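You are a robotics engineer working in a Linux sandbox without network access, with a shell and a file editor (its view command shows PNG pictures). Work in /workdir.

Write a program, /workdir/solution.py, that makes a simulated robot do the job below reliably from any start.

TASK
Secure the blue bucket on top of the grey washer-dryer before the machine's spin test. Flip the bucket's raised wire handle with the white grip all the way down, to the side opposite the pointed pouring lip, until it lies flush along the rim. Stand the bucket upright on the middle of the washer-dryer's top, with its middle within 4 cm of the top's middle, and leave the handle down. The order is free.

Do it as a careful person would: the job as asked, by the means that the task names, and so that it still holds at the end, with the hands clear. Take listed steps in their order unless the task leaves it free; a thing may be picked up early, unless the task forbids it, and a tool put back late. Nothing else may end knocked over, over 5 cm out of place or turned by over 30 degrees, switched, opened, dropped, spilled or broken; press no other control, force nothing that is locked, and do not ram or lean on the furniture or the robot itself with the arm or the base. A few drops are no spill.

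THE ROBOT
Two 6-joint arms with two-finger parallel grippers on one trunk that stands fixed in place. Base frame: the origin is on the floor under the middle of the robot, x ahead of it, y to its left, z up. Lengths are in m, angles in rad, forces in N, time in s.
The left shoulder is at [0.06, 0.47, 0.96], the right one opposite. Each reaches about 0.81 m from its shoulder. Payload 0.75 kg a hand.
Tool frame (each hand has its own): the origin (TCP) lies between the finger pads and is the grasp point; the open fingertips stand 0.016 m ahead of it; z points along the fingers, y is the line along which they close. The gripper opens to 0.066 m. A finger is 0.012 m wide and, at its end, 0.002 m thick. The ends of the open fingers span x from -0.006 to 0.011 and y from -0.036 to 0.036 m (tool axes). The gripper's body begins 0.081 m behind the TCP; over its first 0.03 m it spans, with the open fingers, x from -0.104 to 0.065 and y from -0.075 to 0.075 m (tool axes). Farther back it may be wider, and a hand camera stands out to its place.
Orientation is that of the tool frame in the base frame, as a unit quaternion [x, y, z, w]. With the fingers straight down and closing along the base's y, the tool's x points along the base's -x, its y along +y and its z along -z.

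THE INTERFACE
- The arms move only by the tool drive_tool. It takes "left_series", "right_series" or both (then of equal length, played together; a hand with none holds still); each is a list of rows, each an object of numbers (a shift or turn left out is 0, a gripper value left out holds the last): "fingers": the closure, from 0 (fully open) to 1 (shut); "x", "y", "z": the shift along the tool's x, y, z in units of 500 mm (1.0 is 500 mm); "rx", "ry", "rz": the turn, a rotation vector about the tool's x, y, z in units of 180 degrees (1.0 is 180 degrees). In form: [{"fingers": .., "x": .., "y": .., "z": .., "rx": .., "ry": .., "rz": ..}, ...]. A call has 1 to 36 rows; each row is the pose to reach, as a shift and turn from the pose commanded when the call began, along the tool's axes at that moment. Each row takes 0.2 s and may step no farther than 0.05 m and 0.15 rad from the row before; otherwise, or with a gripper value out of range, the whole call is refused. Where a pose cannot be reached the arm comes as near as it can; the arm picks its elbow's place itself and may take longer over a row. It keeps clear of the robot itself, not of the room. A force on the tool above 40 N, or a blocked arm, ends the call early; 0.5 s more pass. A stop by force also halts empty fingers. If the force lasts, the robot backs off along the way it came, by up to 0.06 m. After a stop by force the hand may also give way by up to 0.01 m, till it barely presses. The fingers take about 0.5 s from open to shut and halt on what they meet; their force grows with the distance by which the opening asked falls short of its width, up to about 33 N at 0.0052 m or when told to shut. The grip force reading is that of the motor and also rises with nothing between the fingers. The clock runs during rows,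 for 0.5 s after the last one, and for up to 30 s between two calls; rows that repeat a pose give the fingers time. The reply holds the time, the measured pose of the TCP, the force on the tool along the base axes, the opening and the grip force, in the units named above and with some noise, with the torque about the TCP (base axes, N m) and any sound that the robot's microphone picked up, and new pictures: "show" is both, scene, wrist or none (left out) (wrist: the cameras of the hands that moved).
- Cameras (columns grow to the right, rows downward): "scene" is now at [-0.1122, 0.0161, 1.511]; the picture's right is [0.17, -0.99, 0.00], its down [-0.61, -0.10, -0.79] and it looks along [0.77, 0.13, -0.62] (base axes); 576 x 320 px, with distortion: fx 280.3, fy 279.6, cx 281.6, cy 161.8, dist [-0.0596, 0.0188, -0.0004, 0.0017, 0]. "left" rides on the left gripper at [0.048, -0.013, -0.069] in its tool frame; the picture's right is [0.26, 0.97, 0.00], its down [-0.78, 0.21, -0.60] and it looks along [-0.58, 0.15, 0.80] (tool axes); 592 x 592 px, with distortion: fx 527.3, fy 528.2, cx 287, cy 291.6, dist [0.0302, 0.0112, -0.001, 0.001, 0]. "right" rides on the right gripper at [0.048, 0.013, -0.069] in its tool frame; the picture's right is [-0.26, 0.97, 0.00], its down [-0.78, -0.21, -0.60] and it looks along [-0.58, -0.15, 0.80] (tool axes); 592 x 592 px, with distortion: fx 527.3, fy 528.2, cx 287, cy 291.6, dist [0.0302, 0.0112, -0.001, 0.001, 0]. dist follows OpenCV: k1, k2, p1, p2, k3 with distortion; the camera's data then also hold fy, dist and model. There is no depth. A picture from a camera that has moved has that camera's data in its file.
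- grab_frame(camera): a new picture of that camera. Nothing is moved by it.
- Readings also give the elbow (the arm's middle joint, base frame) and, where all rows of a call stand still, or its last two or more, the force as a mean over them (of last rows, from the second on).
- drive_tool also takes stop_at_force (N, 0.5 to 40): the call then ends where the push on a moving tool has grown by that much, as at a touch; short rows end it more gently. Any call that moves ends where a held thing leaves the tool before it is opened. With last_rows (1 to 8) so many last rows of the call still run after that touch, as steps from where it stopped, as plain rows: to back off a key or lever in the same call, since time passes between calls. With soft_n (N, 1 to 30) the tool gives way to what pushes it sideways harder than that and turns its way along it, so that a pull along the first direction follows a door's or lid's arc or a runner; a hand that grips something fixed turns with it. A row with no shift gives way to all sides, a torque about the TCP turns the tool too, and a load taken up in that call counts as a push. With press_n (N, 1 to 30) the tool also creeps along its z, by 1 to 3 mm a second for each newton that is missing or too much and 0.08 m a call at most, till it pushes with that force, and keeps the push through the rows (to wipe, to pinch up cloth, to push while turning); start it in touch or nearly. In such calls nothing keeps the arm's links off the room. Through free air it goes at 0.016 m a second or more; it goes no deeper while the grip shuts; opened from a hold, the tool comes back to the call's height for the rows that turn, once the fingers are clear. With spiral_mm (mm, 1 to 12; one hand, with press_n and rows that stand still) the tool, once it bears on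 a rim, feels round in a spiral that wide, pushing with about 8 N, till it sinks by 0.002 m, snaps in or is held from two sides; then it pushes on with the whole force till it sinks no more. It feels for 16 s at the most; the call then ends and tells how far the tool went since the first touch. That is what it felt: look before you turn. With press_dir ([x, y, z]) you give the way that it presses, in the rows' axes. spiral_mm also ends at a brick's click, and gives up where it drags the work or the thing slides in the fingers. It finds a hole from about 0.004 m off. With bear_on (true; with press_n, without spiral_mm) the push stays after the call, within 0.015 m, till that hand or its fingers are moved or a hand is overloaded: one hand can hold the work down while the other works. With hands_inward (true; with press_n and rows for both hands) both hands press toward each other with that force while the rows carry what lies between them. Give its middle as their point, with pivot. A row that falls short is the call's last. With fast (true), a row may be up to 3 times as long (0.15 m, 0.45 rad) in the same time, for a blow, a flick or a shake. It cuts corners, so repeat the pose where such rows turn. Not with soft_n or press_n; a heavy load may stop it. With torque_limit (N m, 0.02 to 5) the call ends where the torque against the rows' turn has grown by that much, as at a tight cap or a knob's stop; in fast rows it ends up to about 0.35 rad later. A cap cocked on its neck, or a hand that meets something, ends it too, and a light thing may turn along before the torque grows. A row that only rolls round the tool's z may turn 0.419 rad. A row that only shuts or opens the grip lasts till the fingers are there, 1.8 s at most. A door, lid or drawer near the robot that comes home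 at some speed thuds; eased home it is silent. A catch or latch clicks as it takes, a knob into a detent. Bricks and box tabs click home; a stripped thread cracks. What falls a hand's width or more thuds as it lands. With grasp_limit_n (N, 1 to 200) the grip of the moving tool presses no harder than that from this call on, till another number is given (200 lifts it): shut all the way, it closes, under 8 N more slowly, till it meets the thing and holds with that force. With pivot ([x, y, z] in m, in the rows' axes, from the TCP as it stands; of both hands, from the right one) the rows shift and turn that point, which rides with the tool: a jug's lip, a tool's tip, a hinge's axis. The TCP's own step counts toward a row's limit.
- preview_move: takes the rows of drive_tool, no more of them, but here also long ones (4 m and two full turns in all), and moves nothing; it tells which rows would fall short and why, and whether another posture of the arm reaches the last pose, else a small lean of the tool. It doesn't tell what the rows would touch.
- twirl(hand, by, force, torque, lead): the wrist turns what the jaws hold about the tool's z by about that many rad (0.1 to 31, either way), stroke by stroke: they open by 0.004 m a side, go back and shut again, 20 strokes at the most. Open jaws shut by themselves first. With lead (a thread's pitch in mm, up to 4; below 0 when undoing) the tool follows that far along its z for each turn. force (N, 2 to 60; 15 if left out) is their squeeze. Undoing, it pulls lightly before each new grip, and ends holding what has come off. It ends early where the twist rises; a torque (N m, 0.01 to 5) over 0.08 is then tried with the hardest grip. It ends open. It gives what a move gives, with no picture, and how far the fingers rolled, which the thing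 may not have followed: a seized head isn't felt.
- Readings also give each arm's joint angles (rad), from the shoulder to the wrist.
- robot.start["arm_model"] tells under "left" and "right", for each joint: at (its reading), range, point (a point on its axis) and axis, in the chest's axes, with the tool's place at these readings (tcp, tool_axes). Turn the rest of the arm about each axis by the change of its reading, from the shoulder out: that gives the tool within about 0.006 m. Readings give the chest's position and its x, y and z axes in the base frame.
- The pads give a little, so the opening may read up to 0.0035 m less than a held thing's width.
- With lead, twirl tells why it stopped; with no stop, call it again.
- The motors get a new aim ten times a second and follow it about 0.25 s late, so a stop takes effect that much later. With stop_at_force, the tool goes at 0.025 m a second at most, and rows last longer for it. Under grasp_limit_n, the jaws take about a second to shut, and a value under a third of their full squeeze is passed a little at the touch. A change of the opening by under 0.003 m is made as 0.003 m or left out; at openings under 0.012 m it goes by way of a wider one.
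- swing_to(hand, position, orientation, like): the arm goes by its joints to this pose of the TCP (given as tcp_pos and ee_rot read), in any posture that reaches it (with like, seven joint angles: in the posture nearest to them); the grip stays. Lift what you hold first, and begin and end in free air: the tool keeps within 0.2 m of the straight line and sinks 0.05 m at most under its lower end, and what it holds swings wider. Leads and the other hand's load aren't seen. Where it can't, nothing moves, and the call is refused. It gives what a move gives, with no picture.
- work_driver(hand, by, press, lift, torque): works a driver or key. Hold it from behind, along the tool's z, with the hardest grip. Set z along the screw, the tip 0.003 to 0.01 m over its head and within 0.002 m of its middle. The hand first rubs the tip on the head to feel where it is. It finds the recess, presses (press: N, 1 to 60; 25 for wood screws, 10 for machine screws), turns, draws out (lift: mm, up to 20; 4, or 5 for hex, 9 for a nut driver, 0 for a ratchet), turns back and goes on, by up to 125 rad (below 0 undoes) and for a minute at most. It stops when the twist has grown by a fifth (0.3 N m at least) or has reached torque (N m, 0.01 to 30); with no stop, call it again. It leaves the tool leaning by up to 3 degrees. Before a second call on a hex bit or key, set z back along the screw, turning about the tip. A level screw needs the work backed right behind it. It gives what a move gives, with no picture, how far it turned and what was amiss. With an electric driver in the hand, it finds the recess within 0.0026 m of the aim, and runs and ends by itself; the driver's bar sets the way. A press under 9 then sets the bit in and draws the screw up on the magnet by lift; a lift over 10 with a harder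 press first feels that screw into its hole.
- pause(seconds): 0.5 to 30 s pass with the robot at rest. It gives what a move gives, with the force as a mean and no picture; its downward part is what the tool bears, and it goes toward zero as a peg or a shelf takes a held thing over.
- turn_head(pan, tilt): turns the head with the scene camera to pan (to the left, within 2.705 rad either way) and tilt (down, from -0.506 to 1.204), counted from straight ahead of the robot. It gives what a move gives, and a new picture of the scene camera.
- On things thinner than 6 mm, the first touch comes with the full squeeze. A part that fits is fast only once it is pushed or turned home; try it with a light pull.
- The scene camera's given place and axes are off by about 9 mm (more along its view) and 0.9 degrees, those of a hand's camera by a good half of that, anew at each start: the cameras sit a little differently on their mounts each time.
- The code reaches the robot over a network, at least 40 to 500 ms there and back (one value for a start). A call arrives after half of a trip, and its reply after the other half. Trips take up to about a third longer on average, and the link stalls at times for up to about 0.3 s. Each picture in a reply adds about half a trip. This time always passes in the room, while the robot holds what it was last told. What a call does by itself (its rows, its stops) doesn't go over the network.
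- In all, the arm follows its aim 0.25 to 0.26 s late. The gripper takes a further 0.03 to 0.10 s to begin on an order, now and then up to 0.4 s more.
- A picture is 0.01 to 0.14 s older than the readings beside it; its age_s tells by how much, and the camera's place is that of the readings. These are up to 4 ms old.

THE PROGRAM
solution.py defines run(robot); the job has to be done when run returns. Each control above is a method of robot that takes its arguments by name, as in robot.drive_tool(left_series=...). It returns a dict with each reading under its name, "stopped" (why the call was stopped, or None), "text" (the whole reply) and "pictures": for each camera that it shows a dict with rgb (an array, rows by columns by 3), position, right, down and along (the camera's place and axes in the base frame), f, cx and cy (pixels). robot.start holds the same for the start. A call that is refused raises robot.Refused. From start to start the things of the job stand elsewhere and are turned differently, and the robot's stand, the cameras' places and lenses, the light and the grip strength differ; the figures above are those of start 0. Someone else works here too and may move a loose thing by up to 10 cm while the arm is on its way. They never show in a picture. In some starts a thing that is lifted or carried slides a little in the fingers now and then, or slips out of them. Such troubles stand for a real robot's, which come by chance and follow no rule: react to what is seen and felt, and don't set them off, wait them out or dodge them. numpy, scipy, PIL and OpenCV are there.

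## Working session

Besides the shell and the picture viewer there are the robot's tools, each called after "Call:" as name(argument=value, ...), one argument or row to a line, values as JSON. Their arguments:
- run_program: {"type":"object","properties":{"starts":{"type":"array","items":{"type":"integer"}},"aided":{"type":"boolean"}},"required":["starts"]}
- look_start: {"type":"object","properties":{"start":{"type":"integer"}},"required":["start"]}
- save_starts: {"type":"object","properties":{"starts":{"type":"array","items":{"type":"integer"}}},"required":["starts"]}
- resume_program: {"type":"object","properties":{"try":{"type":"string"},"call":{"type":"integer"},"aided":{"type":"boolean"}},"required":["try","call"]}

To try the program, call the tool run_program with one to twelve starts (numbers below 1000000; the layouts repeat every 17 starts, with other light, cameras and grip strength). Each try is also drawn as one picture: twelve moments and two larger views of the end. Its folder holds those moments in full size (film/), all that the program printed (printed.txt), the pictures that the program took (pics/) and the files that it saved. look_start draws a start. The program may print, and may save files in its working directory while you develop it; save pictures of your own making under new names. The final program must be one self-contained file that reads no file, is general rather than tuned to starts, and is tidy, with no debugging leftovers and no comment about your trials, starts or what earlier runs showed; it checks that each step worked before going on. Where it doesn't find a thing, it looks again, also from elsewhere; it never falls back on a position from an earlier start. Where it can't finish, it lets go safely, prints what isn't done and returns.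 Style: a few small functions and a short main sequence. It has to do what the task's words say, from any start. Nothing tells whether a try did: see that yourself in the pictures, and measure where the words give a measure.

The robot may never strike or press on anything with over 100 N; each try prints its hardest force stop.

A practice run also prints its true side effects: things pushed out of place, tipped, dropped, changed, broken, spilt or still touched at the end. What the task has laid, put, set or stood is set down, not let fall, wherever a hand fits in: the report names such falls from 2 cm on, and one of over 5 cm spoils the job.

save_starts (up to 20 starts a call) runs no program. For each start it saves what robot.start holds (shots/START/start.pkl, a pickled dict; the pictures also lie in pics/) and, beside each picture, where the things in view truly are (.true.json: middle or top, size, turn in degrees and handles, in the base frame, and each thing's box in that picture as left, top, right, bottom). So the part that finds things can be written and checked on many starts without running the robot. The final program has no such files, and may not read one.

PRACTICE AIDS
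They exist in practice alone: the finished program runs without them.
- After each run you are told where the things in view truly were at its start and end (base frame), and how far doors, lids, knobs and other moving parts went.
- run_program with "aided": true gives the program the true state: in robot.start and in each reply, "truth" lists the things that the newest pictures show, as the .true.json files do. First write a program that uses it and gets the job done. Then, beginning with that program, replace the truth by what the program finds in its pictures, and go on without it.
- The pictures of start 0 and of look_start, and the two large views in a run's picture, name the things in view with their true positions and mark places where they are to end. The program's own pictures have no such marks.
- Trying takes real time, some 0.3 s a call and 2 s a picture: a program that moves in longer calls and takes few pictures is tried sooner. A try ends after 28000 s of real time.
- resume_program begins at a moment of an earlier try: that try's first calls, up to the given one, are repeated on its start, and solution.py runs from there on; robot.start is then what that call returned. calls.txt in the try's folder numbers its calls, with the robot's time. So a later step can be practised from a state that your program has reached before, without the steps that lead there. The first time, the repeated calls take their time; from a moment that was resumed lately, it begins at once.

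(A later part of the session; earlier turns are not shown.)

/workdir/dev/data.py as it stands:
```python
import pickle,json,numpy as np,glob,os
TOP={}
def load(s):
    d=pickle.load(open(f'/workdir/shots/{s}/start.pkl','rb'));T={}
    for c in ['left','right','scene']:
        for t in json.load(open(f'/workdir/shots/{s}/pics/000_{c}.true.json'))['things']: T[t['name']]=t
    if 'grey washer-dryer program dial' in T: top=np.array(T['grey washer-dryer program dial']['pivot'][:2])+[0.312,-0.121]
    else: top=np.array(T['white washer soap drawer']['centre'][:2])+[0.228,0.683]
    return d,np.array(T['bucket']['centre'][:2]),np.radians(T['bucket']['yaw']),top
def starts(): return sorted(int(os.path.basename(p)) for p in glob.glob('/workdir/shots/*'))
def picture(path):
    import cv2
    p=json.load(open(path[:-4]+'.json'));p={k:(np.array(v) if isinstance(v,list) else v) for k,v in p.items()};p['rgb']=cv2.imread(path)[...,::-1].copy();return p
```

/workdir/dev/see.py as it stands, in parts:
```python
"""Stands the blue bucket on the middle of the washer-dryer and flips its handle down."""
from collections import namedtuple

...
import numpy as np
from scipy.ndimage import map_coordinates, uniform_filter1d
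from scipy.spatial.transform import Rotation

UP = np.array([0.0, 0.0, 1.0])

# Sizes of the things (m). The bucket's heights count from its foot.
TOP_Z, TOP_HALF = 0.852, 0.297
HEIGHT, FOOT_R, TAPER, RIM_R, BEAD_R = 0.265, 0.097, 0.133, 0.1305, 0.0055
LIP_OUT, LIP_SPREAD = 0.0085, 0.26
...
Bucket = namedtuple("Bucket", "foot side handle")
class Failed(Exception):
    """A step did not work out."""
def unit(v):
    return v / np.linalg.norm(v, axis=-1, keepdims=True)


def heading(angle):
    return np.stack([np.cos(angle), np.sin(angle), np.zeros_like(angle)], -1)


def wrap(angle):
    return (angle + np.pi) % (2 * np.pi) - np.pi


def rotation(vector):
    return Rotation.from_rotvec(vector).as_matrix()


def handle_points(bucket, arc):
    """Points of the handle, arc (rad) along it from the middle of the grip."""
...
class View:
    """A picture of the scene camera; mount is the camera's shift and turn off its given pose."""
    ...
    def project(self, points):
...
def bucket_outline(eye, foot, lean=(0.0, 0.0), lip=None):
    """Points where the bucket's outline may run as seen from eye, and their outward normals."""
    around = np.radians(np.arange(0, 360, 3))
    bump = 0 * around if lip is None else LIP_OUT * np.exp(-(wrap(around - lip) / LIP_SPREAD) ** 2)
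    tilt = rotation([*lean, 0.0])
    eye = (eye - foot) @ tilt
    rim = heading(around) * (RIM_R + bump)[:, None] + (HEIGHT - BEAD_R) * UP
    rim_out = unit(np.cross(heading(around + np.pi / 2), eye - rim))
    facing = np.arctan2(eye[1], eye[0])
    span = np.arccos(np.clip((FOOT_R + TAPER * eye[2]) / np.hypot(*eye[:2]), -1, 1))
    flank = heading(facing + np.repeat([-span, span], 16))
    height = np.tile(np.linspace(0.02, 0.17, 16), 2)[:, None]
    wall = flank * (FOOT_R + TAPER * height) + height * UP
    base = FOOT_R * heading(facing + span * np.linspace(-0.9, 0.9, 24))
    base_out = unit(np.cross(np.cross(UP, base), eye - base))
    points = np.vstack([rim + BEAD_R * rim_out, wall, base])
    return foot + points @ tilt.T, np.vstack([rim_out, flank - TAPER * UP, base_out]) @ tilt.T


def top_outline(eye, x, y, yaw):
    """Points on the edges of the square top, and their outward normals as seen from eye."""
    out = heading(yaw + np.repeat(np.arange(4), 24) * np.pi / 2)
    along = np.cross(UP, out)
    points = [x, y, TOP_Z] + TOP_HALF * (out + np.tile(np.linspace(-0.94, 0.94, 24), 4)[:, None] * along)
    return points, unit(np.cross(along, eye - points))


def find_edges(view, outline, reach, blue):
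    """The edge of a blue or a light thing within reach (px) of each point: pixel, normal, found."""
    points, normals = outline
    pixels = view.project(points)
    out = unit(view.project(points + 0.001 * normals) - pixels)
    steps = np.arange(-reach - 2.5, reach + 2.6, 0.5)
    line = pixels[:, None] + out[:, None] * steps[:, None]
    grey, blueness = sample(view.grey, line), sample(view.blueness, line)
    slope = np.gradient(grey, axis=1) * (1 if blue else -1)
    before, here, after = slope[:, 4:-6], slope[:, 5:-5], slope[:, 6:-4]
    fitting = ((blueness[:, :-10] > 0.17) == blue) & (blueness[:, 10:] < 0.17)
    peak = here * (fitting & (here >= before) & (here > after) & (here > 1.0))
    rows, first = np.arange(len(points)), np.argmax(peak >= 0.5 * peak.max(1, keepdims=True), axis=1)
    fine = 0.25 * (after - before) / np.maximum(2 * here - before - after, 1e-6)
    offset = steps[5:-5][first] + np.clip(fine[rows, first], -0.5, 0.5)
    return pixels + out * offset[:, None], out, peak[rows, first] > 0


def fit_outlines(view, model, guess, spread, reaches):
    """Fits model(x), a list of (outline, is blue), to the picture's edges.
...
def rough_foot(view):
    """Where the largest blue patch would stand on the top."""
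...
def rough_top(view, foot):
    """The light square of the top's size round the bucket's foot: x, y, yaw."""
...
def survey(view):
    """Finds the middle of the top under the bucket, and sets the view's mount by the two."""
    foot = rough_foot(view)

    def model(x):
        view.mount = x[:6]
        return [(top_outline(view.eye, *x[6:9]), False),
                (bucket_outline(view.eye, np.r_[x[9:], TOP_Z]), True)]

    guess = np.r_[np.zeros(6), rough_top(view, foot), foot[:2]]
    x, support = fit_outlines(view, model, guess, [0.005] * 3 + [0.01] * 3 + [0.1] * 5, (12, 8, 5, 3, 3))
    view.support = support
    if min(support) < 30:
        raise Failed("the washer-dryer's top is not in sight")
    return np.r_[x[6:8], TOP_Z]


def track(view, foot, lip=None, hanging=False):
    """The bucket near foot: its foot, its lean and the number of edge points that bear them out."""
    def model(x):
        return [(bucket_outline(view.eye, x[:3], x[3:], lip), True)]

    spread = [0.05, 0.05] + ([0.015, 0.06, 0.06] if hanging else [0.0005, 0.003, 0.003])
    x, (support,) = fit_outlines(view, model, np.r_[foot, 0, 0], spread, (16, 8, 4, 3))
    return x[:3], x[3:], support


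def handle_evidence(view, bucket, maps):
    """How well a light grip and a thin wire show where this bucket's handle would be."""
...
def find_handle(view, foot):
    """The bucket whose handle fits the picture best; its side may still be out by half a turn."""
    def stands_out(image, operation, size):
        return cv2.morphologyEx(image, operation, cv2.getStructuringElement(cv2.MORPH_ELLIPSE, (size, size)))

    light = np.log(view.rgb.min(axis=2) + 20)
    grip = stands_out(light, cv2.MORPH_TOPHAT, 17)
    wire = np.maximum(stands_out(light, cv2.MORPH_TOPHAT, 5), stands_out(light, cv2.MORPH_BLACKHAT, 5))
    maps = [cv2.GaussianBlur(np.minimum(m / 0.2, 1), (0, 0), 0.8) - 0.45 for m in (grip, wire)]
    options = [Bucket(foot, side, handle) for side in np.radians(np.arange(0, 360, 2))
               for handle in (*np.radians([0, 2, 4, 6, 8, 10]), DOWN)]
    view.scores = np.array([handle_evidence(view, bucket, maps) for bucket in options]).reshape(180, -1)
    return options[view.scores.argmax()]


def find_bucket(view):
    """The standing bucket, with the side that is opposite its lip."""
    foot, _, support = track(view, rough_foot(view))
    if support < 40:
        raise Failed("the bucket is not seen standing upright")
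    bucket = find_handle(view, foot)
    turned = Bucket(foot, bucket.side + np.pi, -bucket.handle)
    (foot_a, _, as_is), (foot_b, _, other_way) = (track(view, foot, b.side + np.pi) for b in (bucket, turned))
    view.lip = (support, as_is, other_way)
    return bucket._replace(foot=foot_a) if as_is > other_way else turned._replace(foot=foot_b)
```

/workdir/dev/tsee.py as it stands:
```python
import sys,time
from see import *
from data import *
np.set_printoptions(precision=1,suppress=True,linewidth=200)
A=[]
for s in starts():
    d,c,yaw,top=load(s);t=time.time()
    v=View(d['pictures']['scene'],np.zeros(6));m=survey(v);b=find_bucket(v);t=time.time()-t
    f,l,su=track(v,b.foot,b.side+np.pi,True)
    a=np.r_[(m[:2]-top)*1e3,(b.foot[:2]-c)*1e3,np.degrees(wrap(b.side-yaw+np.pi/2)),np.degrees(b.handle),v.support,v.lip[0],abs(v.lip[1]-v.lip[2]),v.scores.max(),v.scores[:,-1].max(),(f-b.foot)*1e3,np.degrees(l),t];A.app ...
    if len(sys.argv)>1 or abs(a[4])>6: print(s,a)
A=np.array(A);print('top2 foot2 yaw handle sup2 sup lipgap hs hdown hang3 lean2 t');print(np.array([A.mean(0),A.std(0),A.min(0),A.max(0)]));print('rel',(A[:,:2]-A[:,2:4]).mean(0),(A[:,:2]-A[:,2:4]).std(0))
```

```bash
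cd /workdir/dev; cat > t2.py <<'EOF'
from see import *
from data import *
np.set_printoptions(precision=3,suppress=True,linewidth=200)
for s in starts()[:20]:
    d,c,yaw,top=load(s)
    v=View(d['pictures']['scene'],np.zeros(6));f=rough_foot(v);t=np.array(rough_top(v,f))
    try: survey(v)
    except Failed: pass
    print(s,f[:2]-c,t-np.r_[top,0],np.array(v.support),v.mount)
EOF
python3 t2.py
```

```text
0 [ 0.023 -0.023] [-0.014 -0.027  0.   ] [44.326 83.558] [ 0.     0.008  0.006 -0.    -0.018  0.024]
1 [ 0.004 -0.   ] [-0.028  0.001  0.   ] [41.061 89.887] [ 0.     0.007  0.005 -0.005 -0.015  0.02 ]
2 [ 0.015 -0.012] [-0.024 -0.016  0.   ] [51.29  87.894] [ 0.     0.005  0.005  0.008 -0.006  0.008]
3 [ 0.038 -0.008] [ 0.007 -0.009  0.   ] [35.004 81.228] [ 0.     0.005  0.005 -0.009 -0.005  0.007]
4 [ 0.012 -0.01 ] [-0.008 -0.     0.   ] [ 53.542 100.28 ] [ 0.     0.001  0.001 -0.007 -0.005  0.007]
5 [ 0.03  -0.002] [-0.002 -0.004  0.   ] [ 49.93  109.737] [-0.     0.009  0.007 -0.015 -0.006  0.008]
6 [0.019 0.018] [-0.016  0.02   0.   ] [ 38.279 103.778] [-0.     0.012  0.008 -0.018 -0.006  0.008]
7 [-0.006 -0.   ] [-0.037  0.001  0.   ] [ 37.87 109.79] [ 0.     0.002  0.002  0.001 -0.005  0.006]
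8 [ 0.019 -0.012] [-0.003 -0.004  0.   ] [ 48.595 103.515] [-0.     0.011  0.007 -0.018 -0.004  0.005]
9 [ 0.01  -0.007] [-0.02 -0.01  0.  ] [ 33.066 109.503] [-0.     0.006  0.005 -0.01  -0.006  0.008]
10 [0.015 0.002] [-0.024  0.001  0.   ] [ 38.13  106.851] [-0.     0.005  0.004 -0.005  0.002 -0.002]
11 [ 0.025 -0.001] [-0.01   0.002  0.   ] [ 47.418 100.575] [ 0.     0.008  0.008 -0.005 -0.008  0.008]
12 [0.009 0.01 ] [-0.02   0.008  0.   ] [49.745 97.277] [ 0.     0.     0.    -0.001 -0.003  0.004]
13 [0.029 0.014] [-0.016  0.022  0.   ] [38.308 95.735] [ 0.     0.011  0.008 -0.022 -0.005  0.007]
14 [ 0.029 -0.005] [-0.001  0.001  0.   ] [ 41.781 108.143] [ 0.     0.002  0.002 -0.015 -0.008  0.009]
15 [-0.    -0.006] [-0.021 -0.004  0.   ] [57.243 87.544] [ 0.     0.001  0.     0.008 -0.009  0.013]
16 [ 0.002 -0.003] [-0.027  0.003  0.   ] [38.5   94.242] [-0.     0.006  0.005 -0.006 -0.005  0.006]
17 [0.051 0.007] [ 0.002  0.005 -0.052] [50.222 96.248] [ 0.     0.009  0.007 -0.03  -0.005  0.007]
18 [0.004 0.001] [-0.018  0.002  0.   ] [42.44 98.56] [-0.     0.007  0.005 -0.008 -0.002  0.003]
19 [0.061 0.004] [0.012 0.    0.   ] [48.584 93.683] [ 0.     0.016  0.013 -0.021 -0.015  0.018]
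```

```bash
cd /workdir/dev; cat > refit.py <<'EOF'
import see
from see import *
from data import *
np.set_printoptions(precision=4,suppress=True,linewidth=200)
D=[load(s) for s in starts()];V=[]
for d,c,yaw,top in D:
    v=View(d['pictures']['scene'],np.zeros(6));V.append(v)
names=['FOOT_R','TAPER','RIM_R','BEAD_R','LIP_OUT','LIP_SPREAD','HEIGHT']
S=np.r_[[getattr(see,n) for n in names],0.297,0.297,-0.015,0];SS=np.array([.01,.03,.01,.002,.01,.1,.001,.01,.01,.01,.01]);MS=np.array([.005,.005,.007,.009,.009,.009])
def mod(i,S,e):
    for n,x in zip(names,S): setattr(see,n,x)
    d,c,yaw,top=D[i];v=V[i];v.mount=e;m=top+S[9:]
    P,N=top_outline(v.eye,*m,0.0);P[:,:2]=m+(P[:,:2]-m)*S[7:9]/TOP_HALF
    return [((P,N),False),(bucket_outline(v.eye,np.r_[c,TOP_Z],lip=yaw+np.pi/2),True)]
E=np.array([fit_outlines(V[i],lambda e:mod(i,S,e),np.zeros(6),MS,(14,8,5,3))[0] for i in range(len(D))])
for it in range(8):
    H=np.diag(1/SS**2)*.1;g=np.zeros(11);keep=[];R=[]
    for i,v in enumerate(V):
        ed=[find_edges(v,o,3,b) for o,b in mod(i,S,E[i])]
        def r(x): return np.concatenate([np.where(f,((v.project(o[0])-p)*n).sum(1),1e3) for (o,_),(p,n,f) in zip(mod(i,x[:11],x[11:]),ed)])
        x=np.r_[S,E[i]];e=r(x);J=np.array([r(x+d)-e for d in 1e-6*np.eye(17)])/1e-6;W=J/(1+(e/.4)**2)**2
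        A=W@J.T;b=-W@e;A[11:,11:]+=np.diag(.5/MS**2);b[11:]-=.5*E[i]/MS**2
        K=np.linalg.inv(A[11:,11:]);H+=A[:11,:11]-A[:11,11:]@K@A[11:,:11];g+=b[:11]-A[:11,11:]@K@b[11:];keep.append((K,b[11:],A[11:,:11]));R.append(np.where(e<99,e,np.nan))
    dS=np.linalg.solve(H,g);S=S+dS
    for i,(K,b,A) in enumerate(keep): E[i]+=K@(b-A@dS)
    print(S)
print(E.mean(0),E.std(0));R=np.array(R);np.set_printoptions(precision=1)
print(np.nanmedian(R,0)[:96]);print(np.nanmedian(abs(R),0)[:96]);print(np.nanmedian(R,0)[216:])
print(R[:8,48:72])
EOF
python3 refit.py 2>/dev/null
```

```text
[ 0.0992  0.1333  0.1313  0.0071  0.0091  0.2662  0.269   0.3006  0.2989 -0.0135  0.0007]
[ 0.0998  0.1328  0.1306  0.0081  0.0095  0.2669  0.2692  0.3     0.2983 -0.0134  0.0007]
[ 0.1002  0.1317  0.1302  0.0087  0.0097  0.2678  0.2691  0.2992  0.2978 -0.0134  0.0006]
[ 0.1004  0.1308  0.1299  0.0091  0.0097  0.2672  0.269   0.2987  0.2976 -0.0137  0.0005]
[ 0.1006  0.13    0.1298  0.0093  0.0098  0.266   0.2689  0.2984  0.2975 -0.0139  0.0004]
[ 0.1007  0.1296  0.1296  0.0095  0.0099  0.2648  0.2689  0.2982  0.2974 -0.0141  0.0004]
[ 0.1008  0.1293  0.1295  0.0097  0.0099  0.264   0.2688  0.2981  0.2973 -0.0142  0.0003]
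[ 0.1008  0.1291  0.1294  0.0098  0.0099  0.2635  0.2688  0.2981  0.2973 -0.0142  0.0003]
[ 0.0002  0.0006  0.0003 -0.0014 -0.0004  0.0009] [0.0041 0.0037 0.0081 0.0082 0.0076 0.008 ]
[ 0.1  0.1  0.1  0.2  0.2  nan  nan  nan  nan  nan  nan  nan  nan  2.3  nan -0.1  0.  -0.1 -0.  -0.  -0.1 -0.  -0.  -0.   0.   0.   0.  -0.  -0.  -0.  -0.  -0.  -0.  -0.  -0.  -0.  -0.  -0.  -0.
 -0.  -0.  -0.   0.   0.   0.   0.   0.1  0.1 -2.5 -2.6  0.   0.  -0.  -0.  -0.1  0.1  0.1 -0.  -0.  -0.  -0.1 -0.  -1.9 -1.6 -1.6 -0.1 -2.1 -2.  -2.4 -2.3  0.1  0.3 -0.  -0.  -0.  -0.   0.  -0.
  0.   0.  -0.   0.   0.   0.   0.  -0.   0.   0.  -0.   0.   0.   0.   0.  -0.  -0.   0. ]
[0.2 0.2 0.2 0.2 0.2 nan nan nan nan nan nan nan nan 2.3 nan 0.1 0.2 0.2 0.1 0.1 0.2 0.2 0.2 0.2 0.1 0.1 0.1 0.1 0.1 0.1 0.1 0.1 0.1 0.1 0.  0.1 0.1 0.1 0.1 0.1 0.1 0.1 0.1 0.1 0.1 0.1 0.1 0.1 2.5
 2.6 0.1 0.2 0.1 0.1 0.3 0.1 0.2 0.3 0.1 0.1 0.1 0.1 1.9 1.6 1.6 0.3 2.1 2.  2.4 2.3 0.2 0.3 0.1 0.1 0.1 0.1 0.1 0.1 0.1 0.  0.1 0.1 0.1 0.1 0.1 0.1 0.1 0.1 0.1 0.1 0.1 0.1 0.1 0.1 0.1 0.1]
[ 0.5  0.5  0.4  0.3  0.1  0.1  0.   0.   0.   0.   0.1  0.   0.1  0.2  0.2  0.1  0.3  0.2  0.1  0.  -0.  -0.  -0.1 -0.1 -0.1 -0.1 -0.1 -0.1 -0.1 -0.1  0.   0.   0.  -0.1 -0.2 -0.2 -0.1 -0.   0.
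  0.   0.1  0.   0.   0.1  0.1  0.1  0.   0.   0.  -0.  -0.  -0.1 -0.1 -0.1 -0.1  0.1]
[[ 0.5  0.5 -0.2 -0.2 -0.   0.  -0.   0.   0.1  0.3 -0.3 -0.1 -0.1 -0.1  0.1 -2.6 -2.6 -0.1 -0.2 -0.1 -2.9  0.2  0.4  0.5]
 [ 0.6  0.6  0.   0.2 -0.3 -0.1 -0.   0.1  0.3 -2.4 -0.  -0.2 -0.4 -0.2  0.1  0.  -0.5 -0.  -2.8 -0.4 -0.3 -3.   0.2  0.3]
 [-2.5 -2.7  0.1  0.2 -0.1  0.3 -0.3  0.   0.1  0.2 -0.1  0.  -0.   0.1  0.4  0.4  0.4  0.3  0.   0.3  0.3  0.   0.1  0.4]
 [ 0.5  0.2 -2.5 -0.1  0.1  0.3  0.  -2.7 -0.1 -2.6 -0.3 -0.1 -0.1 -0.2 -2.5 -0.4 -0.2  0.1  0.  -2.9  0.  -3.   0.2  0.4]
 [-2.6 -2.9 -0.3 -0.2 -0.6 -1.7 -1.7 -1.9 -0.1 -1.9 -0.  -0.1 -0.2 -0.1 -2.  -2.  -2.1 -2.  -1.7 -0.2 -2.4 -0.1  0.5  0.4]
 [-2.9  0.7 -2.3 -0.1  0.2  0.5  0.5 -0.   0.  -0.2 -0.   0.1  0.   0.1 -2.4 -2.5 -0.4 -0.3 -0.3 -2.7 -2.8 -2.9  0.1  0.4]
 [-2.9 -3.1  0.1  0.2  0.  -0.1 -0.4  0.1  0.1 -0.1 -0.2  0.3  0.1 -0.1 -2.1 -2.6 -0.2 -2.7 -2.5 -2.5 -2.5 -2.5 -0.3  0.4]
 [ 0.6  0.6  0.2  0.1  0.1  0.1  0.1 -0.1 -0.3  0.1 -0.1 -0.1 -0.1 -0.  -2.6 -0.3 -0.2  0.  -3.  -3.   0.  -2.7  0.2  0.1]]
```

```bash
cd /workdir/dev; sed -i 's/^HEIGHT, FOOT_R.*/HEIGHT, FOOT_R, TAPER, RIM_R, BEAD_R = 0.268, 0.1005, 0.13, 0.131, 0.008/; s/^LIP_OUT, LIP_SPREAD.*/LIP_OUT, LIP_SPREAD = 0.01, 0.26/; s/TOP_HALF = 0.852, 0.297/TOP_HALF = 0.852, 0.2975/; s/peak >= 0.5 \* peak/peak >= 0.3 * peak/' see.py; python3 tsee.py
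```

```text
top2 foot2 yaw handle sup2 sup lipgap hs hdown hang3 lean2 t
[[-16.    1.2  -1.7   0.7  -0.4  -0.1  65.2 109.7 110.   11.6  19.9   0.7   1.3   0.1  -0.3   0.1  -0.8   0.4]
 [  8.    7.3   8.    6.7   0.7   1.3   4.9   7.7   7.6   4.3   2.6   1.7   0.8   0.5   0.4   0.2   0.6   0.1]
 [-35.3 -16.9 -19.9 -16.   -2.   -2.   52.5  90.3  91.4   0.6  12.6  -0.8  -0.2  -0.9  -1.2  -0.4  -2.4   0.4]
 [ -1.3  15.6  11.6  13.3   1.    4.   72.3 122.  122.9  21.1  25.1   5.4   3.4   1.3   0.5   0.7   0.3   0.7]]
rel [-14.3   0.5] [1.2 1.2]
```

```bash
cd /workdir/dev; python3 - <<'EOF'
s=open('see.py').read()
i=s.index('def find_bucket(view)')
s=s[:i]+'''def lip_evidence(view, foot, lip):
    """Above 0 if the rim's outline bulges at that heading, below 0 if it is round, 0 if unseen."""
    plain = bucket_outline(view.eye, foot)
    edge, out, found = find_edges(view, plain, 6, True)
    pixels = view.project(plain[0])
    seen = ((edge - pixels) * out).sum(1)
    bulge = ((view.project(bucket_outline(view.eye, foot, lip=lip)[0]) - pixels) * out).sum(1)
    off = wrap(AROUND - lip)
    near = np.flatnonzero(found[:len(AROUND)] & (np.abs(off) < 3 * LIP_SPREAD))
    near = near[(seen[near] > -1.5) & (seen[near] < bulge[near] + 1.5)]
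    if len(near) < 8:
        return 0.0
    shape = bulge[near] - np.polyval(np.polyfit(off[near], bulge[near], 1), off[near])
    view.amp.append((round(float(shape@seen[near]/(shape@shape)),2),round(float(shape@shape),1)))
    return shape @ (seen[near] - shape / 2)


def find_bucket(view):
    """The standing bucket, with the side that is opposite its lip."""
    foot, _, support = track(view, rough_foot(view))
    if support < 40:
        raise Failed("the bucket is not seen standing upright")
    _, side, handle = find_handle(view, foot)
    view.amp=[]
    verdict = lip_evidence(view, foot, side + np.pi) - lip_evidence(view, foot, side)
    view.lip = (support, verdict, 0)
    if abs(verdict) < 0.5:
        raise Failed("the pouring lip is not seen")
    return Bucket(foot, side, handle) if verdict > 0 else Bucket(foot, side + np.pi, -handle)
'''
s=s.replace("    around = np.radians(np.arange(0, 360, 3))\n","").replace("0 * around","0 * AROUND").replace("(around","(AROUND").replace("UP = np.array([0.0, 0.0, 1.0])\n","UP = np.array([0.0, 0.0, 1.0])\nAROUND = np.radians(np.arange(0, 360, 3))\n")
open('see.py','w').write(s)
EOF
sed -i 's/if len(sys.argv)>1 or abs(a\[4\])>6: print(s,a)/if a[9]<6 or abs(a[4])>6: print(s,a[4].round(),a[9].round(1),v.amp)/' tsee.py; python3 tsee.py
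```

```text
0 0.0 4.7 [(0.96, 10.2)]
4 -1.0 5.1 [(0.47, 1.7), (1.08, 8.6)]
9 0.0 4.0 [(0.06, 9.2)]
11 0.0 4.4 [(0.11, 15.0), (0.23, 5.0)]
12 -1.0 3.6 [(0.9, 2.8), (1.05, 8.6)]
13 -180.0 2.9 [(1.37, 1.8), (0.27, 5.7)]
14 -1.0 1.2 [(1.06, 1.8), (0.89, 5.7)]
17 0.0 2.3 [(0.91, 5.6)]
20 0.0 3.4 [(0.96, 7.4)]
26 -2.0 5.4 [(0.03, 11.4)]
28 0.0 3.4 [(-0.21, 2.9), (0.04, 12.0)]
29 -1.0 4.2 [(0.93, 2.1), (1.15, 8.0)]
30 0.0 1.2 [(1.1, 0.6), (0.65, 10.0)]
31 179.0 1.2 [(1.55, 1.3), (0.52, 6.2)]
34 0.0 3.7 [(0.94, 8.3)]
37 0.0 5.0 [(1.03, 9.4)]
43 0.0 4.9 [(0.1, 12.3)]
47 178.0 1.1 [(1.1, 2.4), (0.56, 7.1)]Traceback (most recent call last):
  File "/workdir/dev/tsee.py", line 8, in <module>
    v=View(d['pictures']['scene'],np.zeros(6));m=survey(v);b=find_bucket(v);t=time.time()-t
                                                             ~~~~~~~~~~~^^^
  File "/workdir/dev/see.py", line 262, in find_bucket
    raise Failed("the pouring lip is not seen")
see.Failed: the pouring lip is not seen
```

```bash
cd /workdir/dev; cat > t3.py <<'EOF'
from see import *
from data import *
ims=[]
for s in (13,31,47,14,30,12):
    d,c,yaw,top=load(s);p=d['pictures']['scene']
    v=View(p,np.zeros(6));survey(v);foot,_,_=track(v,rough_foot(v));o=bucket_outline(v.eye,foot);e,n,f=find_edges(v,o,6,True);u=v.project(o[0])
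    k=4.5;im=cv2.resize(p['rgb'],None,fx=k,fy=k,interpolation=cv2.INTER_CUBIC)
    for q in u: cv2.circle(im,tuple(((q+.5)*k).astype(int)),1,(0,255,0),-1)
    for q in e[f]: cv2.circle(im,tuple(((q+.5)*k).astype(int)),1,(255,0,0),-1)
    x,y=(u[:120].mean(0)*k).astype(int);ims.append(im[y-170:y+190,x-265:x+265])
cv2.imwrite('m0.png',np.vstack([np.hstack(ims[:3]),np.hstack(ims[3:])])[...,::-1])
EOF
python3 t3.py
```

```text
(no output)
```

View /workdir/dev/m0.png

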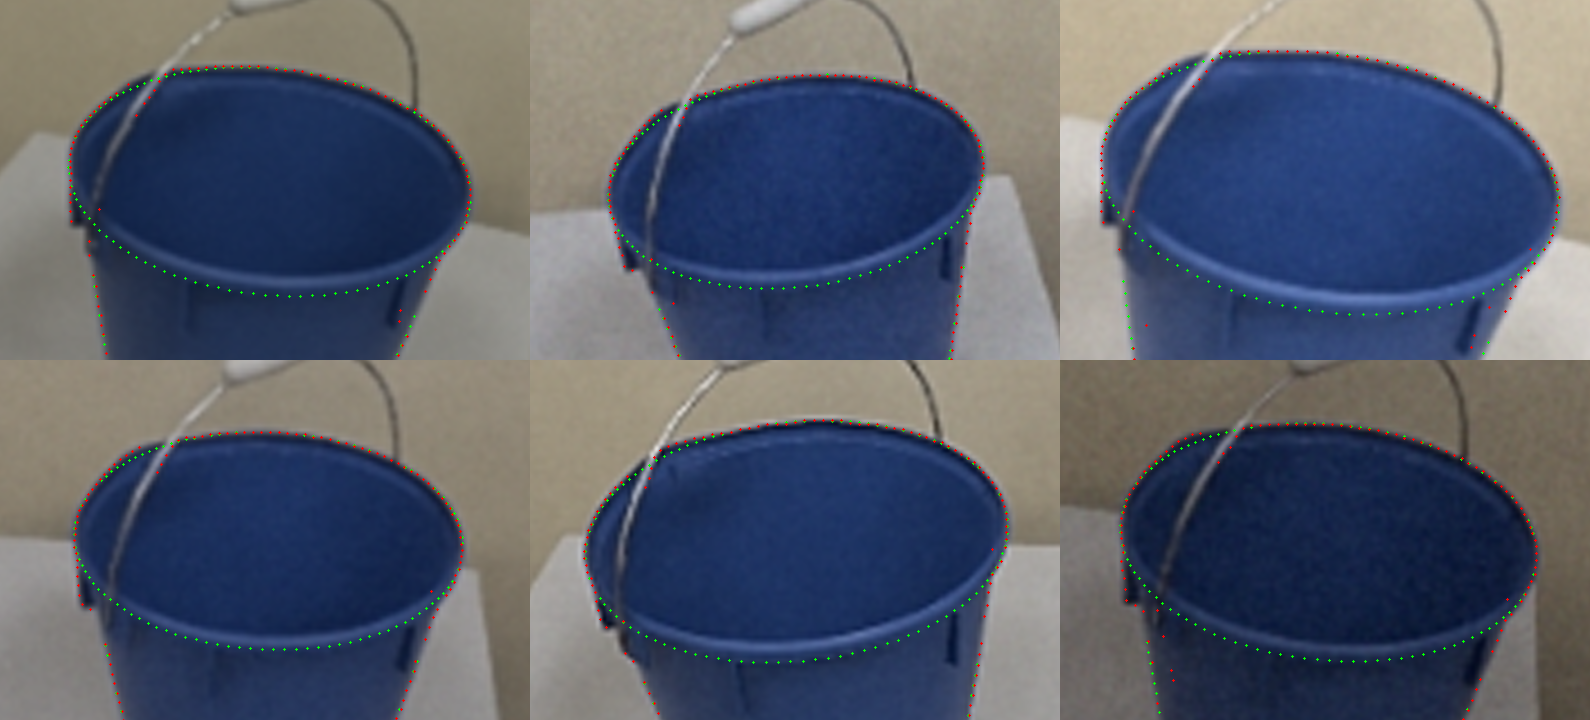

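```bash
cd /workdir/dev; python3 - <<'EOF'
s=open('see.py').read()
i=s.index('def lip_evidence(')
s=s[:i]+'''def lip_evidence(view, bucket):
    """Above 0 if the rim's outline tells that the lip is opposite the bucket's side, else below."""
    facing = np.arctan2(*(view.eye - bucket.foot)[1::-1])
    wire = view.project(handle_points(bucket, np.radians(np.arange(-100, 100))))
    plain = bucket_outline(view.eye, bucket.foot)
    edge, out, found = find_edges(view, plain, 5, True)
    clear = np.linalg.norm(edge[:, None] - wire, axis=2).min(1) > 3.5
    use = np.flatnonzero((found & clear)[:len(AROUND)] & (np.cos(AROUND - facing) < 0.4))
    smooth = np.c_[np.ones(len(use)), heading(AROUND[use])[:, :2], heading(2 * AROUND[use])[:, :2]][:,:NS]
    costs = []
    for lip in (bucket.side, bucket.side + np.pi):
        error = ((edge - view.project(bucket_outline(view.eye, bucket.foot, lip=lip)[0])) * out).sum(1)[use]
        for _ in range(5):
            weight = 1 / np.hypot(error, 0.4)
            error -= smooth @ np.linalg.lstsq(smooth * weight[:, None], error * weight, rcond=None)[0]
        costs.append(np.log1p(np.minimum(error ** 2, 4) / 0.4 ** 2).sum())
    view.amp=np.round(costs,1)
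    return costs[0] - costs[1]

import os
NS=int(os.environ.get('NS',3))
def find_bucket(view):
    """The standing bucket, with the side that is opposite its lip."""
    foot, _, support = track(view, rough_foot(view))
    if support < 40:
        raise Failed("the bucket is not seen standing upright")
    bucket = find_handle(view, foot)
    verdict = lip_evidence(view, bucket)
    view.lip = (support, verdict, 0)
    if abs(verdict) < 0.5:
        raise Failed("the pouring lip is not seen")
    return bucket if verdict > 0 else Bucket(foot, bucket.side + np.pi, -bucket.handle)
'''
open('see.py','w').write(s)
EOF
sed -i 's/a\[9\]<6/a[9]<12/' tsee.py; NS=3 python3 tsee.py; NS=5 python3 tsee.py
```

```text
6 1.0 7.4 [14.9  7.5]
13 0.0 6.7 [10.5 17.1]
14 -1.0 10.8 [ 8.2 19. ]
23 -1.0 10.1 [16.2  6.1]
30 0.0 4.2 [11.6 15.8]
31 -1.0 9.1 [ 9.3 18.4]
40 1.0 6.9 [15.2  8.3]
47 -2.0 5.4 [10.5 15.9]
48 -1.0 9.6 [ 8.6 18.2]
57 1.0 5.4 [12.2  6.8]
74 1.0 3.7 [12.7  9. ]
top2 foot2 yaw handle sup2 sup lipgap hs hdown hang3 lean2 t
[[-16.    1.2  -1.6   0.8  -0.4  -0.1  65.2 109.7 110.   27.   19.9   0.7   1.2   0.1  -0.3   0.1  -0.8   0.4]
 [  8.    7.3   7.9   6.7   0.7   1.3   4.9   7.7   7.6  14.2   2.6   1.7   0.8   0.5   0.5   0.3   0.6   0.1]
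 [-35.3 -16.9 -19.6 -15.8  -2.   -2.   52.5  90.3  91.4   3.7  12.6  -0.8  -0.1  -0.8  -1.4  -0.4  -2.4   0.3]
 [ -1.3  15.6  11.7  13.3   1.    4.   72.3 122.  122.9  53.9  25.1   5.4   3.3   1.3   0.6   0.7   0.3   0.7]]
rel [-14.4   0.4] [1.2 1.2]
6 1.0 4.5 [11.8  7.2]
9 0.0 10.9 [14.4  3.5]
13 0.0 2.6 [ 8.4 11. ]
14 -1.0 11.1 [ 7.4 18.4]
17 0.0 9.4 [ 6.5 15.9]
23 -1.0 7.1 [12.7  5.6]
30 0.0 3.6 [ 8.9 12.5]
31 -1.0 6.1 [ 7.5 13.7]
40 1.0 6.1 [12.6  6.5]
47 -2.0 3.4 [ 9.5 12.9]
48 -1.0 6.5 [ 6.8 13.3]
57 1.0 3.1 [9.1 6. ]
74 1.0 3.7 [11.8  8. ]
top2 foot2 yaw handle sup2 sup lipgap hs hdown hang3 lean2 t
[[-16.    1.2  -1.6   0.8  -0.4  -0.1  65.2 109.7 110.   19.9  19.9   0.7   1.2   0.1  -0.3   0.1  -0.8   0.4]
 [  8.    7.3   7.9   6.7   0.7   1.3   4.9   7.7   7.6  10.5   2.6   1.7   0.8   0.5   0.5   0.3   0.6   0.1]
 [-35.3 -16.9 -19.6 -15.8  -2.   -2.   52.5  90.3  91.4   2.6  12.6  -0.8  -0.1  -0.8  -1.4  -0.4  -2.4   0.3]
 [ -1.3  15.6  11.7  13.3   1.    4.   72.3 122.  122.9  40.5  25.1   5.4   3.3   1.3   0.6   0.7   0.3   0.7]]
rel [-14.4   0.4] [1.2 1.2]
```

```bash
cd /workdir/dev; python3 - <<'EOF'
s=open('see.py').read()
s=s[:s.index('import os\nNS')]
s=s.replace(", heading(2 * AROUND[use])[:, :2]][:,:NS]","]").replace("    view.amp=np.round(costs,1)\n","").replace("    view.support = support\n","")
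s=s.replace("""    view.scores = np.array([handle_evidence(view, bucket, maps) for bucket in options]).reshape(180, -1)
    return options[view.scores.argmax()]
""","""    return max(options, key=lambda bucket: handle_evidence(view, bucket, maps))
""")
s=s.replace("def track(view, foot, lip=None, hanging=False):","def track(view, foot, hanging=False):").replace("x[:3], x[3:], lip)","x[:3], x[3:])")
s=s.replace("find_edges(view, plain, 5, True)","find_edges(view, plain, 7, True)")
open('see.py','w').write(s)
EOF
cat > move.py <<'EOF'

# ---------------------------------------------------------------- arms

# Links (m) and the bend of the upper arm. Joints: yaw, shoulder, elbow, roll, wrist, spin.
UPPER_ARM, FOREARM, HAND, BEND = 0.3059, 0.3, 0.2, 0.196
LOWEST = np.array([-2.4, -1.5, 0.42, -2.5, 0.25, -2.95])
HIGHEST = np.array([2.4, 1.15, 2.6, 2.5, 2.1, 2.95])
# A joint comes to rest SAG beyond its command, and FRICTION short of it in its way of travel.
SAG = np.array([0.0, 0.017, 0.006, 0.0, 0.004, 0.0])
FRICTION = np.array([0.0025, 0.014, 0.007, 0.003, 0.003, 0.002])
# Boxes round the hand in the tool frame: rails, camera, housing, wrist.
HAND_BOXES = np.array([[[-0.03, -0.075, -0.115], [0.03, 0.075, -0.075]],
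                       [[0.02, -0.026, -0.11], [0.066, 0.026, -0.06]],
                       [[-0.125, -0.028, -0.15], [-0.03, 0.028, -0.081]],
                       [[-0.035, -0.035, -0.24], [0.035, 0.035, -0.115]]])
STAND_OFF = 0.11


def pose(position, axes):
    """Poses as 4 x 4 matrices."""
    result = np.zeros(np.broadcast_shapes(np.shape(position)[:-1], np.shape(axes)[:-2]) + (4, 4))
    result[..., :3, :3], result[..., :3, 3], result[..., 3, 3] = axes, position, 1
    return result


def pointing(position, z, y):
    """The tool at position with its fingers along z, closing as near as can be along y."""
    x = unit(np.cross(y, z))
    return pose(position, np.column_stack([x, np.cross(unit(z), x), unit(z)]))


def moved(tool, shift, turn=0.0, about=None):
    """The way of a tool that is shifted while it turns about the upright through a point."""
    about = tool[:3, 3] if about is None else about
    share = np.linspace(0, 1, 9)[:, None]
    turns = rotation(share * turn * UP)
    return pose(about + share * shift + turns @ (tool[:3, 3] - about), turns @ tool[:3, :3])


def backed_off(tool, distance=STAND_OFF):
    return moved(tool, -distance * tool[:3, 2])


def swung(tool, bucket, angle):
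    """The way of a tool that takes the grip along its arc to this angle of the handle."""
    grips = np.array([handle_points(bucket._replace(handle=a), 0.0) for a in np.linspace(bucket.handle, angle, 9)])
    return pose(tool[:3, 3] + grips - grips[0], tool[:3, :3])


class Arm:
    """One arm, moved along joint paths with an allowance for its joints' friction."""

    def __init__(self, robot, name):
        self.robot, self.name, self.reply = robot, name, robot.start
        self.outward = 1 if name == "left" else -1
        self.shoulder = np.array([0.06, 0.47 * self.outward, 0.96])
        self.travel = np.zeros(6)

    @property
    def tool(self):
        axes = Rotation.from_quat(self.reply[self.name + "_ee_rot"]).as_matrix()
        return pose(self.reply[self.name + "_tcp_pos"], axes)

    @property
    def width(self):
        return self.reply[self.name + "_grip_width"]

    def forward(self, joints):
        yaw, shoulder, elbow = joints[..., 0], joints[..., 1], joints[..., 2]
        upper = Rotation.from_euler("ZY", np.stack([yaw, shoulder + BEND], -1)).as_matrix()
        fore = Rotation.from_euler("ZY", np.stack([yaw, shoulder + elbow], -1)).as_matrix()
        axes = fore @ Rotation.from_euler("ZYZ", joints[..., 3:]).as_matrix()
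        return pose(self.shoulder + (UPPER_ARM * upper + FOREARM * fore + HAND * axes)[..., 2], axes)

    def joints(self, tool):
        wrist = tool[..., :3, 3] - HAND * tool[..., :3, 2] - self.shoulder
        span = np.linalg.norm(wrist, axis=-1)
        yaw = np.arctan2(wrist[..., 1], wrist[..., 0])
        bend = np.arccos(np.clip((span ** 2 - UPPER_ARM ** 2 - FOREARM ** 2) / (2 * UPPER_ARM * FOREARM), -1, 1))
        lean = np.arccos(wrist[..., 2] / span) - np.arctan2(FOREARM * np.sin(bend), UPPER_ARM + FOREARM * np.cos(bend))
        m = Rotation.from_euler("YZ", -np.stack([lean + bend, yaw], -1)).as_matrix() @ tool[..., :3, :3]
        return np.stack([yaw, lean - BEND, bend + BEND, np.arctan2(m[..., 1, 2], m[..., 0, 2]),
                         np.arccos(np.clip(m[..., 2, 2], -1, 1)), np.arctan2(m[..., 2, 1], -m[..., 2, 0])], -1)

    def ease(self, way):
        """How far (rad) the joints stay from their limits along a way; below 0 it is out of reach."""
        joints = self.joints(way)
        return min((joints - LOWEST).min(), (HIGHEST - joints).min())

    def drive(self, rows, **options):
        self.reply = self.robot.drive_tool(**{self.name + "_series": rows}, **options)
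        if self.reply["stopped"]:
            raise Failed(f"the {self.name} arm was stopped: {self.reply['stopped']}")

    def follow_joints(self, path, step=0.035):
        """Goes through these joint angles, at most step (m) a row."""
        path = np.vstack([self.joints(self.tool), path])
        fine = interp1d(np.arange(len(path)), path, axis=0)(np.linspace(0, len(path) - 1, 20 * len(path)))
        effort = np.maximum(np.linalg.norm(np.diff(self.forward(fine)[:, :3, 3], axis=0), axis=1) / step,
                            np.abs(np.diff(fine, axis=0)) @ [1, 0.7, 0.7, 1, 1, 1] / 0.12)
        done = np.r_[0, np.cumsum(effort + 1e-9)]
        aims = interp1d(done, fine, axis=0)(np.linspace(0, done[-1], int(done[-1]) + 2))
        commands, turned_at = [], aims[0].copy()
        for aim in aims:
            moving = (np.abs(aim - turned_at) > 0.003) | ((aim - turned_at) * self.travel > 0)
            self.travel[moving], turned_at[moving] = np.sign(aim - turned_at)[moving], aim[moving]
            commands.append(self.forward(aim - SAG + FRICTION * self.travel))
        commands.append(commands[-1])
        for first in range(0, len(commands) - 1, 36):
            steps = np.linalg.inv(commands[first]) @ np.array(commands[first + 1:first + 37])
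            values = np.c_[steps[:, :3, 3] / 0.5, Rotation.from_matrix(steps[:, :3, :3]).as_rotvec() / np.pi]
            self.drive([dict(zip(("x", "y", "z", "rx", "ry", "rz"), row)) for row in values.tolist()])

    def follow(self, way, step=0.012):
        self.follow_joints(self.joints(way), step)

    def grip(self, closure, force=200):
        self.drive([{"fingers": closure}] * 2, grasp_limit_n=force)

    def transit(self, goal=None):
        """Goes to a pose, or else out of the way, by rising, swinging round and sinking."""
        def raised(joints):
            choices = joints - np.linspace(0, 1.2, 25)[:, None] * [0, 1, 0, 0, 0, 0]
            heights = self.forward(choices)[:, 2, 3]
            return choices[np.argmax(np.minimum(heights, CRUISE_Z))]

        up = raised(self.joints(self.tool))
        if goal is None:
            self.follow_joints([up, np.r_[0.3 * self.outward, up[1:]]])
        else:
            self.follow_joints([up, raised(self.joints(goal)), self.joints(goal)])


CRUISE_Z = 1.38

# ---------------------------------------------------------------- planning

GRASP_DEPTH, LIFT, LOAD_SAG = 0.012, 0.012, 0.008


def clearance(tool, bucket):
    """The least distance from the hand's body to the handle and the rim."""
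    rim = bucket.foot + HEIGHT * UP + (RIM_R + BEAD_R) * heading(AROUND)
    points = (np.vstack([rim, handle_points(bucket, np.linspace(-1.6, 1.6, 65))]) - tool[:3, 3]) @ tool[:3, :3]
    nearest = np.clip(points[:, None], HAND_BOXES[:, 0], HAND_BOXES[:, 1])
    return np.linalg.norm(points[:, None] - nearest, axis=2).min()


def grip_grasps(bucket):
    grip, axis = handle_points(bucket, 0.0), heading(bucket.side + np.pi / 2)
    for bearing, pitch, sign in product(np.radians(np.arange(5, 360, 10)), np.radians([-10, 0, 10, 20, 30]), (1, -1)):
        z = heading(bucket.side + bearing) * np.cos(pitch) - UP * np.sin(pitch)
        closing = unit(np.cross(z, axis))
        if abs(closing[2]) > 0.8:
            yield pointing(grip + GRASP_DEPTH * z, z, sign * closing)


def plan_carry(arms, bucket, goal):
    """The best arm, grasp of the grip, turn of the bucket and angle at which to let the handle go."""
    plans = []
    for arm, tool in product(arms, grip_grasps(bucket)):
        room, ease = clearance(tool, bucket), arm.ease(backed_off(tool))
        if room < 0.012 or ease < 0:
            continue
        angles = [a for a in np.radians([25, 40, 55, 65])
                  if clearance(swung(tool, bucket, a)[-1], bucket._replace(handle=a)) > 0.012]
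        for turn in np.radians(np.arange(-90, 91, 15)):
            carry = moved(tool, goal - bucket.foot + (LIFT + LOAD_SAG) * UP, turn, bucket.foot)
            for angle in angles if arm.ease(carry) > 0 else []:
                arc = swung(carry[-1], Bucket(goal, bucket.side + turn, 0.0), angle)
                margin = min(ease, arm.ease(np.vstack([carry, arc, backed_off(arc[-1])])))
                score = (8 * min(margin, 0.25) + 100 * min(room, 0.035) + 0.5 * angle - 0.5 * abs(turn)
                         + 3 * abs(tool[2, 1]))
                if margin > 0:
                    plans.append((score, arm, tool, turn, angle))
    if not plans:
        raise Failed("no arm can carry the bucket to the middle")
    return max(plans, key=lambda plan: plan[0])[1:]


# ---------------------------------------------------------------- the job

class Eyes:
    def __init__(self, robot):
        self.robot = robot
        view = View(robot.start["pictures"]["scene"], np.zeros(6))
        self.middle = survey(view)
        self.mount = view.mount

    def view(self):
        return View(self.robot.grab_frame(camera="scene")["pictures"]["scene"], self.mount)


def run(robot):
    arms = [Arm(robot, "left"), Arm(robot, "right")]
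    eyes = Eyes(robot)
    view = eyes.view()
    foot, _, support = track(view, rough_foot(view))
    bucket = find_handle(view, foot)
    if lip_evidence(view, bucket) < 0:
        bucket = Bucket(foot, bucket.side + np.pi, -bucket.handle)
    print(eyes.middle, bucket)
    arm, tool, turn, angle = plan_carry(arms, bucket, eyes.middle)
    print(arm.name, tool[:3,2], tool[:3,1], np.degrees([turn, angle]))
    arm.transit(backed_off(tool)[-1])
    print('pre', track(eyes.view(), bucket.foot))
    arm.follow(backed_off(tool)[::-1])
    arm.grip(1)
    print('held', track(eyes.view(), bucket.foot, True))
    held = arm.tool
    arm.follow(moved(held, (LIFT + LOAD_SAG) * UP), 0.006)
    print('lifted', track(eyes.view(), bucket.foot + LIFT * UP, True))
    arm.follow(moved(moved(held, LIFT * UP)[-1], eyes.middle - bucket.foot, turn, bucket.foot), 0.008)
    foot, lean, support = track(eyes.view(), eyes.middle + LIFT * UP, True)
    print('over', foot, lean, support)
    arm.follow(moved(arm.tool, (eyes.middle - foot) * [1, 1, 0]), 0.005)
    arm.follow(moved(arm.tool, (TOP_Z - foot[2] - LOAD_SAG) * UP), 0.004)
    print('down', track(eyes.view(), eyes.middle, True))
    arm.grip(1, 2)
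    arm.follow(swung(arm.tool, Bucket(eyes.middle, bucket.side + turn, 0.0), angle), 0.008)
    eyes.view()
    arm.grip(0)
    eyes.view()
    arm.follow(backed_off(arm.tool))
    arm.transit()
    view = eyes.view()
    foot, _, support = track(view, rough_foot(view))
    bucket = find_handle(view, foot)
    print('end', bucket, lip_evidence(view, bucket))
EOF
sed -i 's/^from collections import namedtuple/from collections import namedtuple\nfrom itertools import product/; s/^from scipy.ndimage/from scipy.interpolate import interp1d\nfrom scipy.ndimage/' see.py
cat > dbg.py <<'EOF'

# ---- debug wrapper
np.set_printoptions(precision=3, suppress=True, linewidth=200)
_run = run
_fj = Arm.follow_joints
def _follow(self, path, *a, **k):
    _fj(self, path, *a, **k)
    want = self.forward(np.atleast_2d(path)[-1])
    print('   moved t', self.reply['clock'], 'tcp', self.tool[:3, 3], 'err mm', ((self.tool - want)[:3, 3] * 1e3).round(1), 'w', self.width)
Arm.follow_joints = _follow
class _Spy:
    def __init__(s, r): s.r = r; s.start = r.start; s.Refused = r.Refused; s.show(r.start)
    def show(s, r):
        T = {t['name']: t for t in r.get('truth') or []}
        if 'bucket' in T:
            b = T['bucket']; h = T.get('bucket handle', {})
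            print('      TRUE', b['centre'], 'side', round(float(wrap(np.radians(b['yaw'] - 90))), 2), 'tilt', b['tilt'], 'z', b['foot_top_z'], 'grip', h.get('handles'), h.get('now'))
    def __getattr__(s, n):
        def f(**k):
            r = getattr(s.r, n)(**k)
            if r['stopped']: print('   STOPPED', r['stopped'])
            for l in r['text'].split('\n'):
                if not l.startswith(('left_', 'right_', 'chest', 'clock', 'head', 'taken', 'pictures')) and 'joints allow' not in l: print('   >>', l)
            if n != 'grab_frame': s.show(r)
            return r
        return f
def run(robot):
    import sys, io
    old = sys.stdout; sys.stdout = io.StringIO()
    try: _run(_Spy(robot))
    finally:
        t = sys.stdout.getvalue(); sys.stdout = old; open('log.txt', 'w').write(t)
EOF
cat see.py move.py > sol.py; cat > tplan.py <<'EOF'
from sol import *
from data import *
import time,types
np.set_printoptions(precision=2,suppress=True,linewidth=200)
for s in range(17):
    d,c,yaw,top=load(s);r=types.SimpleNamespace(start=d);arms=[Arm(r,'left'),Arm(r,'right')]
    b=Bucket(np.r_[c,TOP_Z],yaw-np.pi/2,0.);g=np.r_[top-[0.015,0],TOP_Z];t=time.time()
    try: arm,tool,turn,angle=plan_carry(arms,b,g)
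    except Failed as e: print(s,e);continue
    z=tool[:3,2];az=np.arctan2(z[1],z[0])
    print(s,arm.name,'side %4.0f az %4.0f bearing %4.0f pitch %3.0f turn %3.0f angle %3.0f'%tuple(np.degrees([wrap(b.side),az,wrap(az-b.side),-np.arcsin(z[2]),turn,angle])),'yz %.2f room %.3f'%(tool[2,1],clearance(tool,b)),arm.joints(tool),arm.joints(moved(tool,g-b.foot,turn,b.foot)[-1]),'%.1fs'%(time.time()-t))
EOF
python3 tplan.py
```

```text
0 left side -162 az   13 bearing  175 pitch  -0 turn   0 angle  65 yz 1.00 room 0.042 [-1.1   0.51  0.9   1.53  1.33  0.17] [-0.65  0.5   0.91  1.44  0.89  0.21] 0.4s
1 left side  114 az  -71 bearing  175 pitch  -0 turn  15 angle  65 yz -1.00 room 0.050 [-0.59  0.29  1.24 -1.52  0.65 -0.06] [-0.31  0.51  0.9  -1.37  0.69 -0.26] 0.5s
2 left side -103 az  -98 bearing    5 pitch  -0 turn  15 angle  65 yz -1.00 room 0.042 [-0.33  0.29  1.24 -1.56  1.38 -0.04] [-0.04  0.56  0.82 -1.54  1.42 -0.2 ] 0.5s
3 left side -174 az   11 bearing -175 pitch -10 turn -30 angle  65 yz 0.98 room 0.050 [-1.23  0.77  0.55  1.71  1.39  0.21] [-0.84  0.67  0.73  1.63  0.5   0.02] 0.4s
4 no arm can carry the bucket to the middle
5 left side   63 az -112 bearing -175 pitch -10 turn  30 angle  65 yz -0.98 room 0.039 [-0.47  0.59  0.86 -1.74  1.47 -0.11] [-0.14  0.54  0.95 -1.73  1.28 -0.05] 0.5s
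6 left side  -31 az  -16 bearing   15 pitch  -0 turn  15 angle  40 yz 1.00 room 0.045 [-0.89  0.05  1.57  1.64  0.61 -0.09] [-0.64  0.21  1.35  1.57  0.62  0.01] 0.8s
7 left side -110 az -105 bearing    5 pitch -10 turn  45 angle  25 yz -0.98 room 0.039 [-0.39  0.6   0.85 -1.73  1.43 -0.11] [-0.42  0.41  1.16 -1.87  0.65  0.23] 0.3s
8 left side -104 az  -99 bearing    5 pitch -10 turn  45 angle  25 yz -0.98 room 0.039 [-0.28  0.67  0.74 -1.72  1.43 -0.16] [-0.22  0.43  1.14 -1.83  0.74  0.17] 0.3s
9 left side  -18 az   -3 bearing   15 pitch  -0 turn   0 angle  25 yz 1.00 room 0.045 [-1.19  0.4   1.07  1.53  1.14  0.11] [-0.72  0.31  1.21  1.51  0.67  0.08] 0.6s
10 left side  -95 az  -90 bearing    5 pitch  -0 turn  15 angle  65 yz -1.00 room 0.042 [-0.25  0.27  1.28 -1.56  1.32 -0.03] [-0.15  0.46  0.99 -1.51  1.16 -0.14] 0.5s
11 left side   60 az -115 bearing -175 pitch -10 turn  30 angle  65 yz -0.98 room 0.039 [-0.46  0.62  0.82 -1.74  1.52 -0.14] [-0.14  0.59  0.87 -1.72  1.33 -0.09] 0.5s
12 no arm can carry the bucket to the middle
13 left side -126 az   39 bearing  165 pitch -10 turn -15 angle  65 yz 0.98 room 0.026 [-0.96  0.67  0.73  1.75  1.61  0.23] [-0.75  0.46  1.09  1.75  1.17 -0.  ] 0.3s
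14 no arm can carry the bucket to the middle
15 no arm can carry the bucket to the middle
16 left side -123 az -108 bearing   15 pitch  -0 turn  30 angle  40 yz -1.00 room 0.029 [-0.44  0.66  0.64 -1.54  1.45 -0.28] [-0.24  0.55  0.83 -1.48  1.13 -0.21] 0.3s
```

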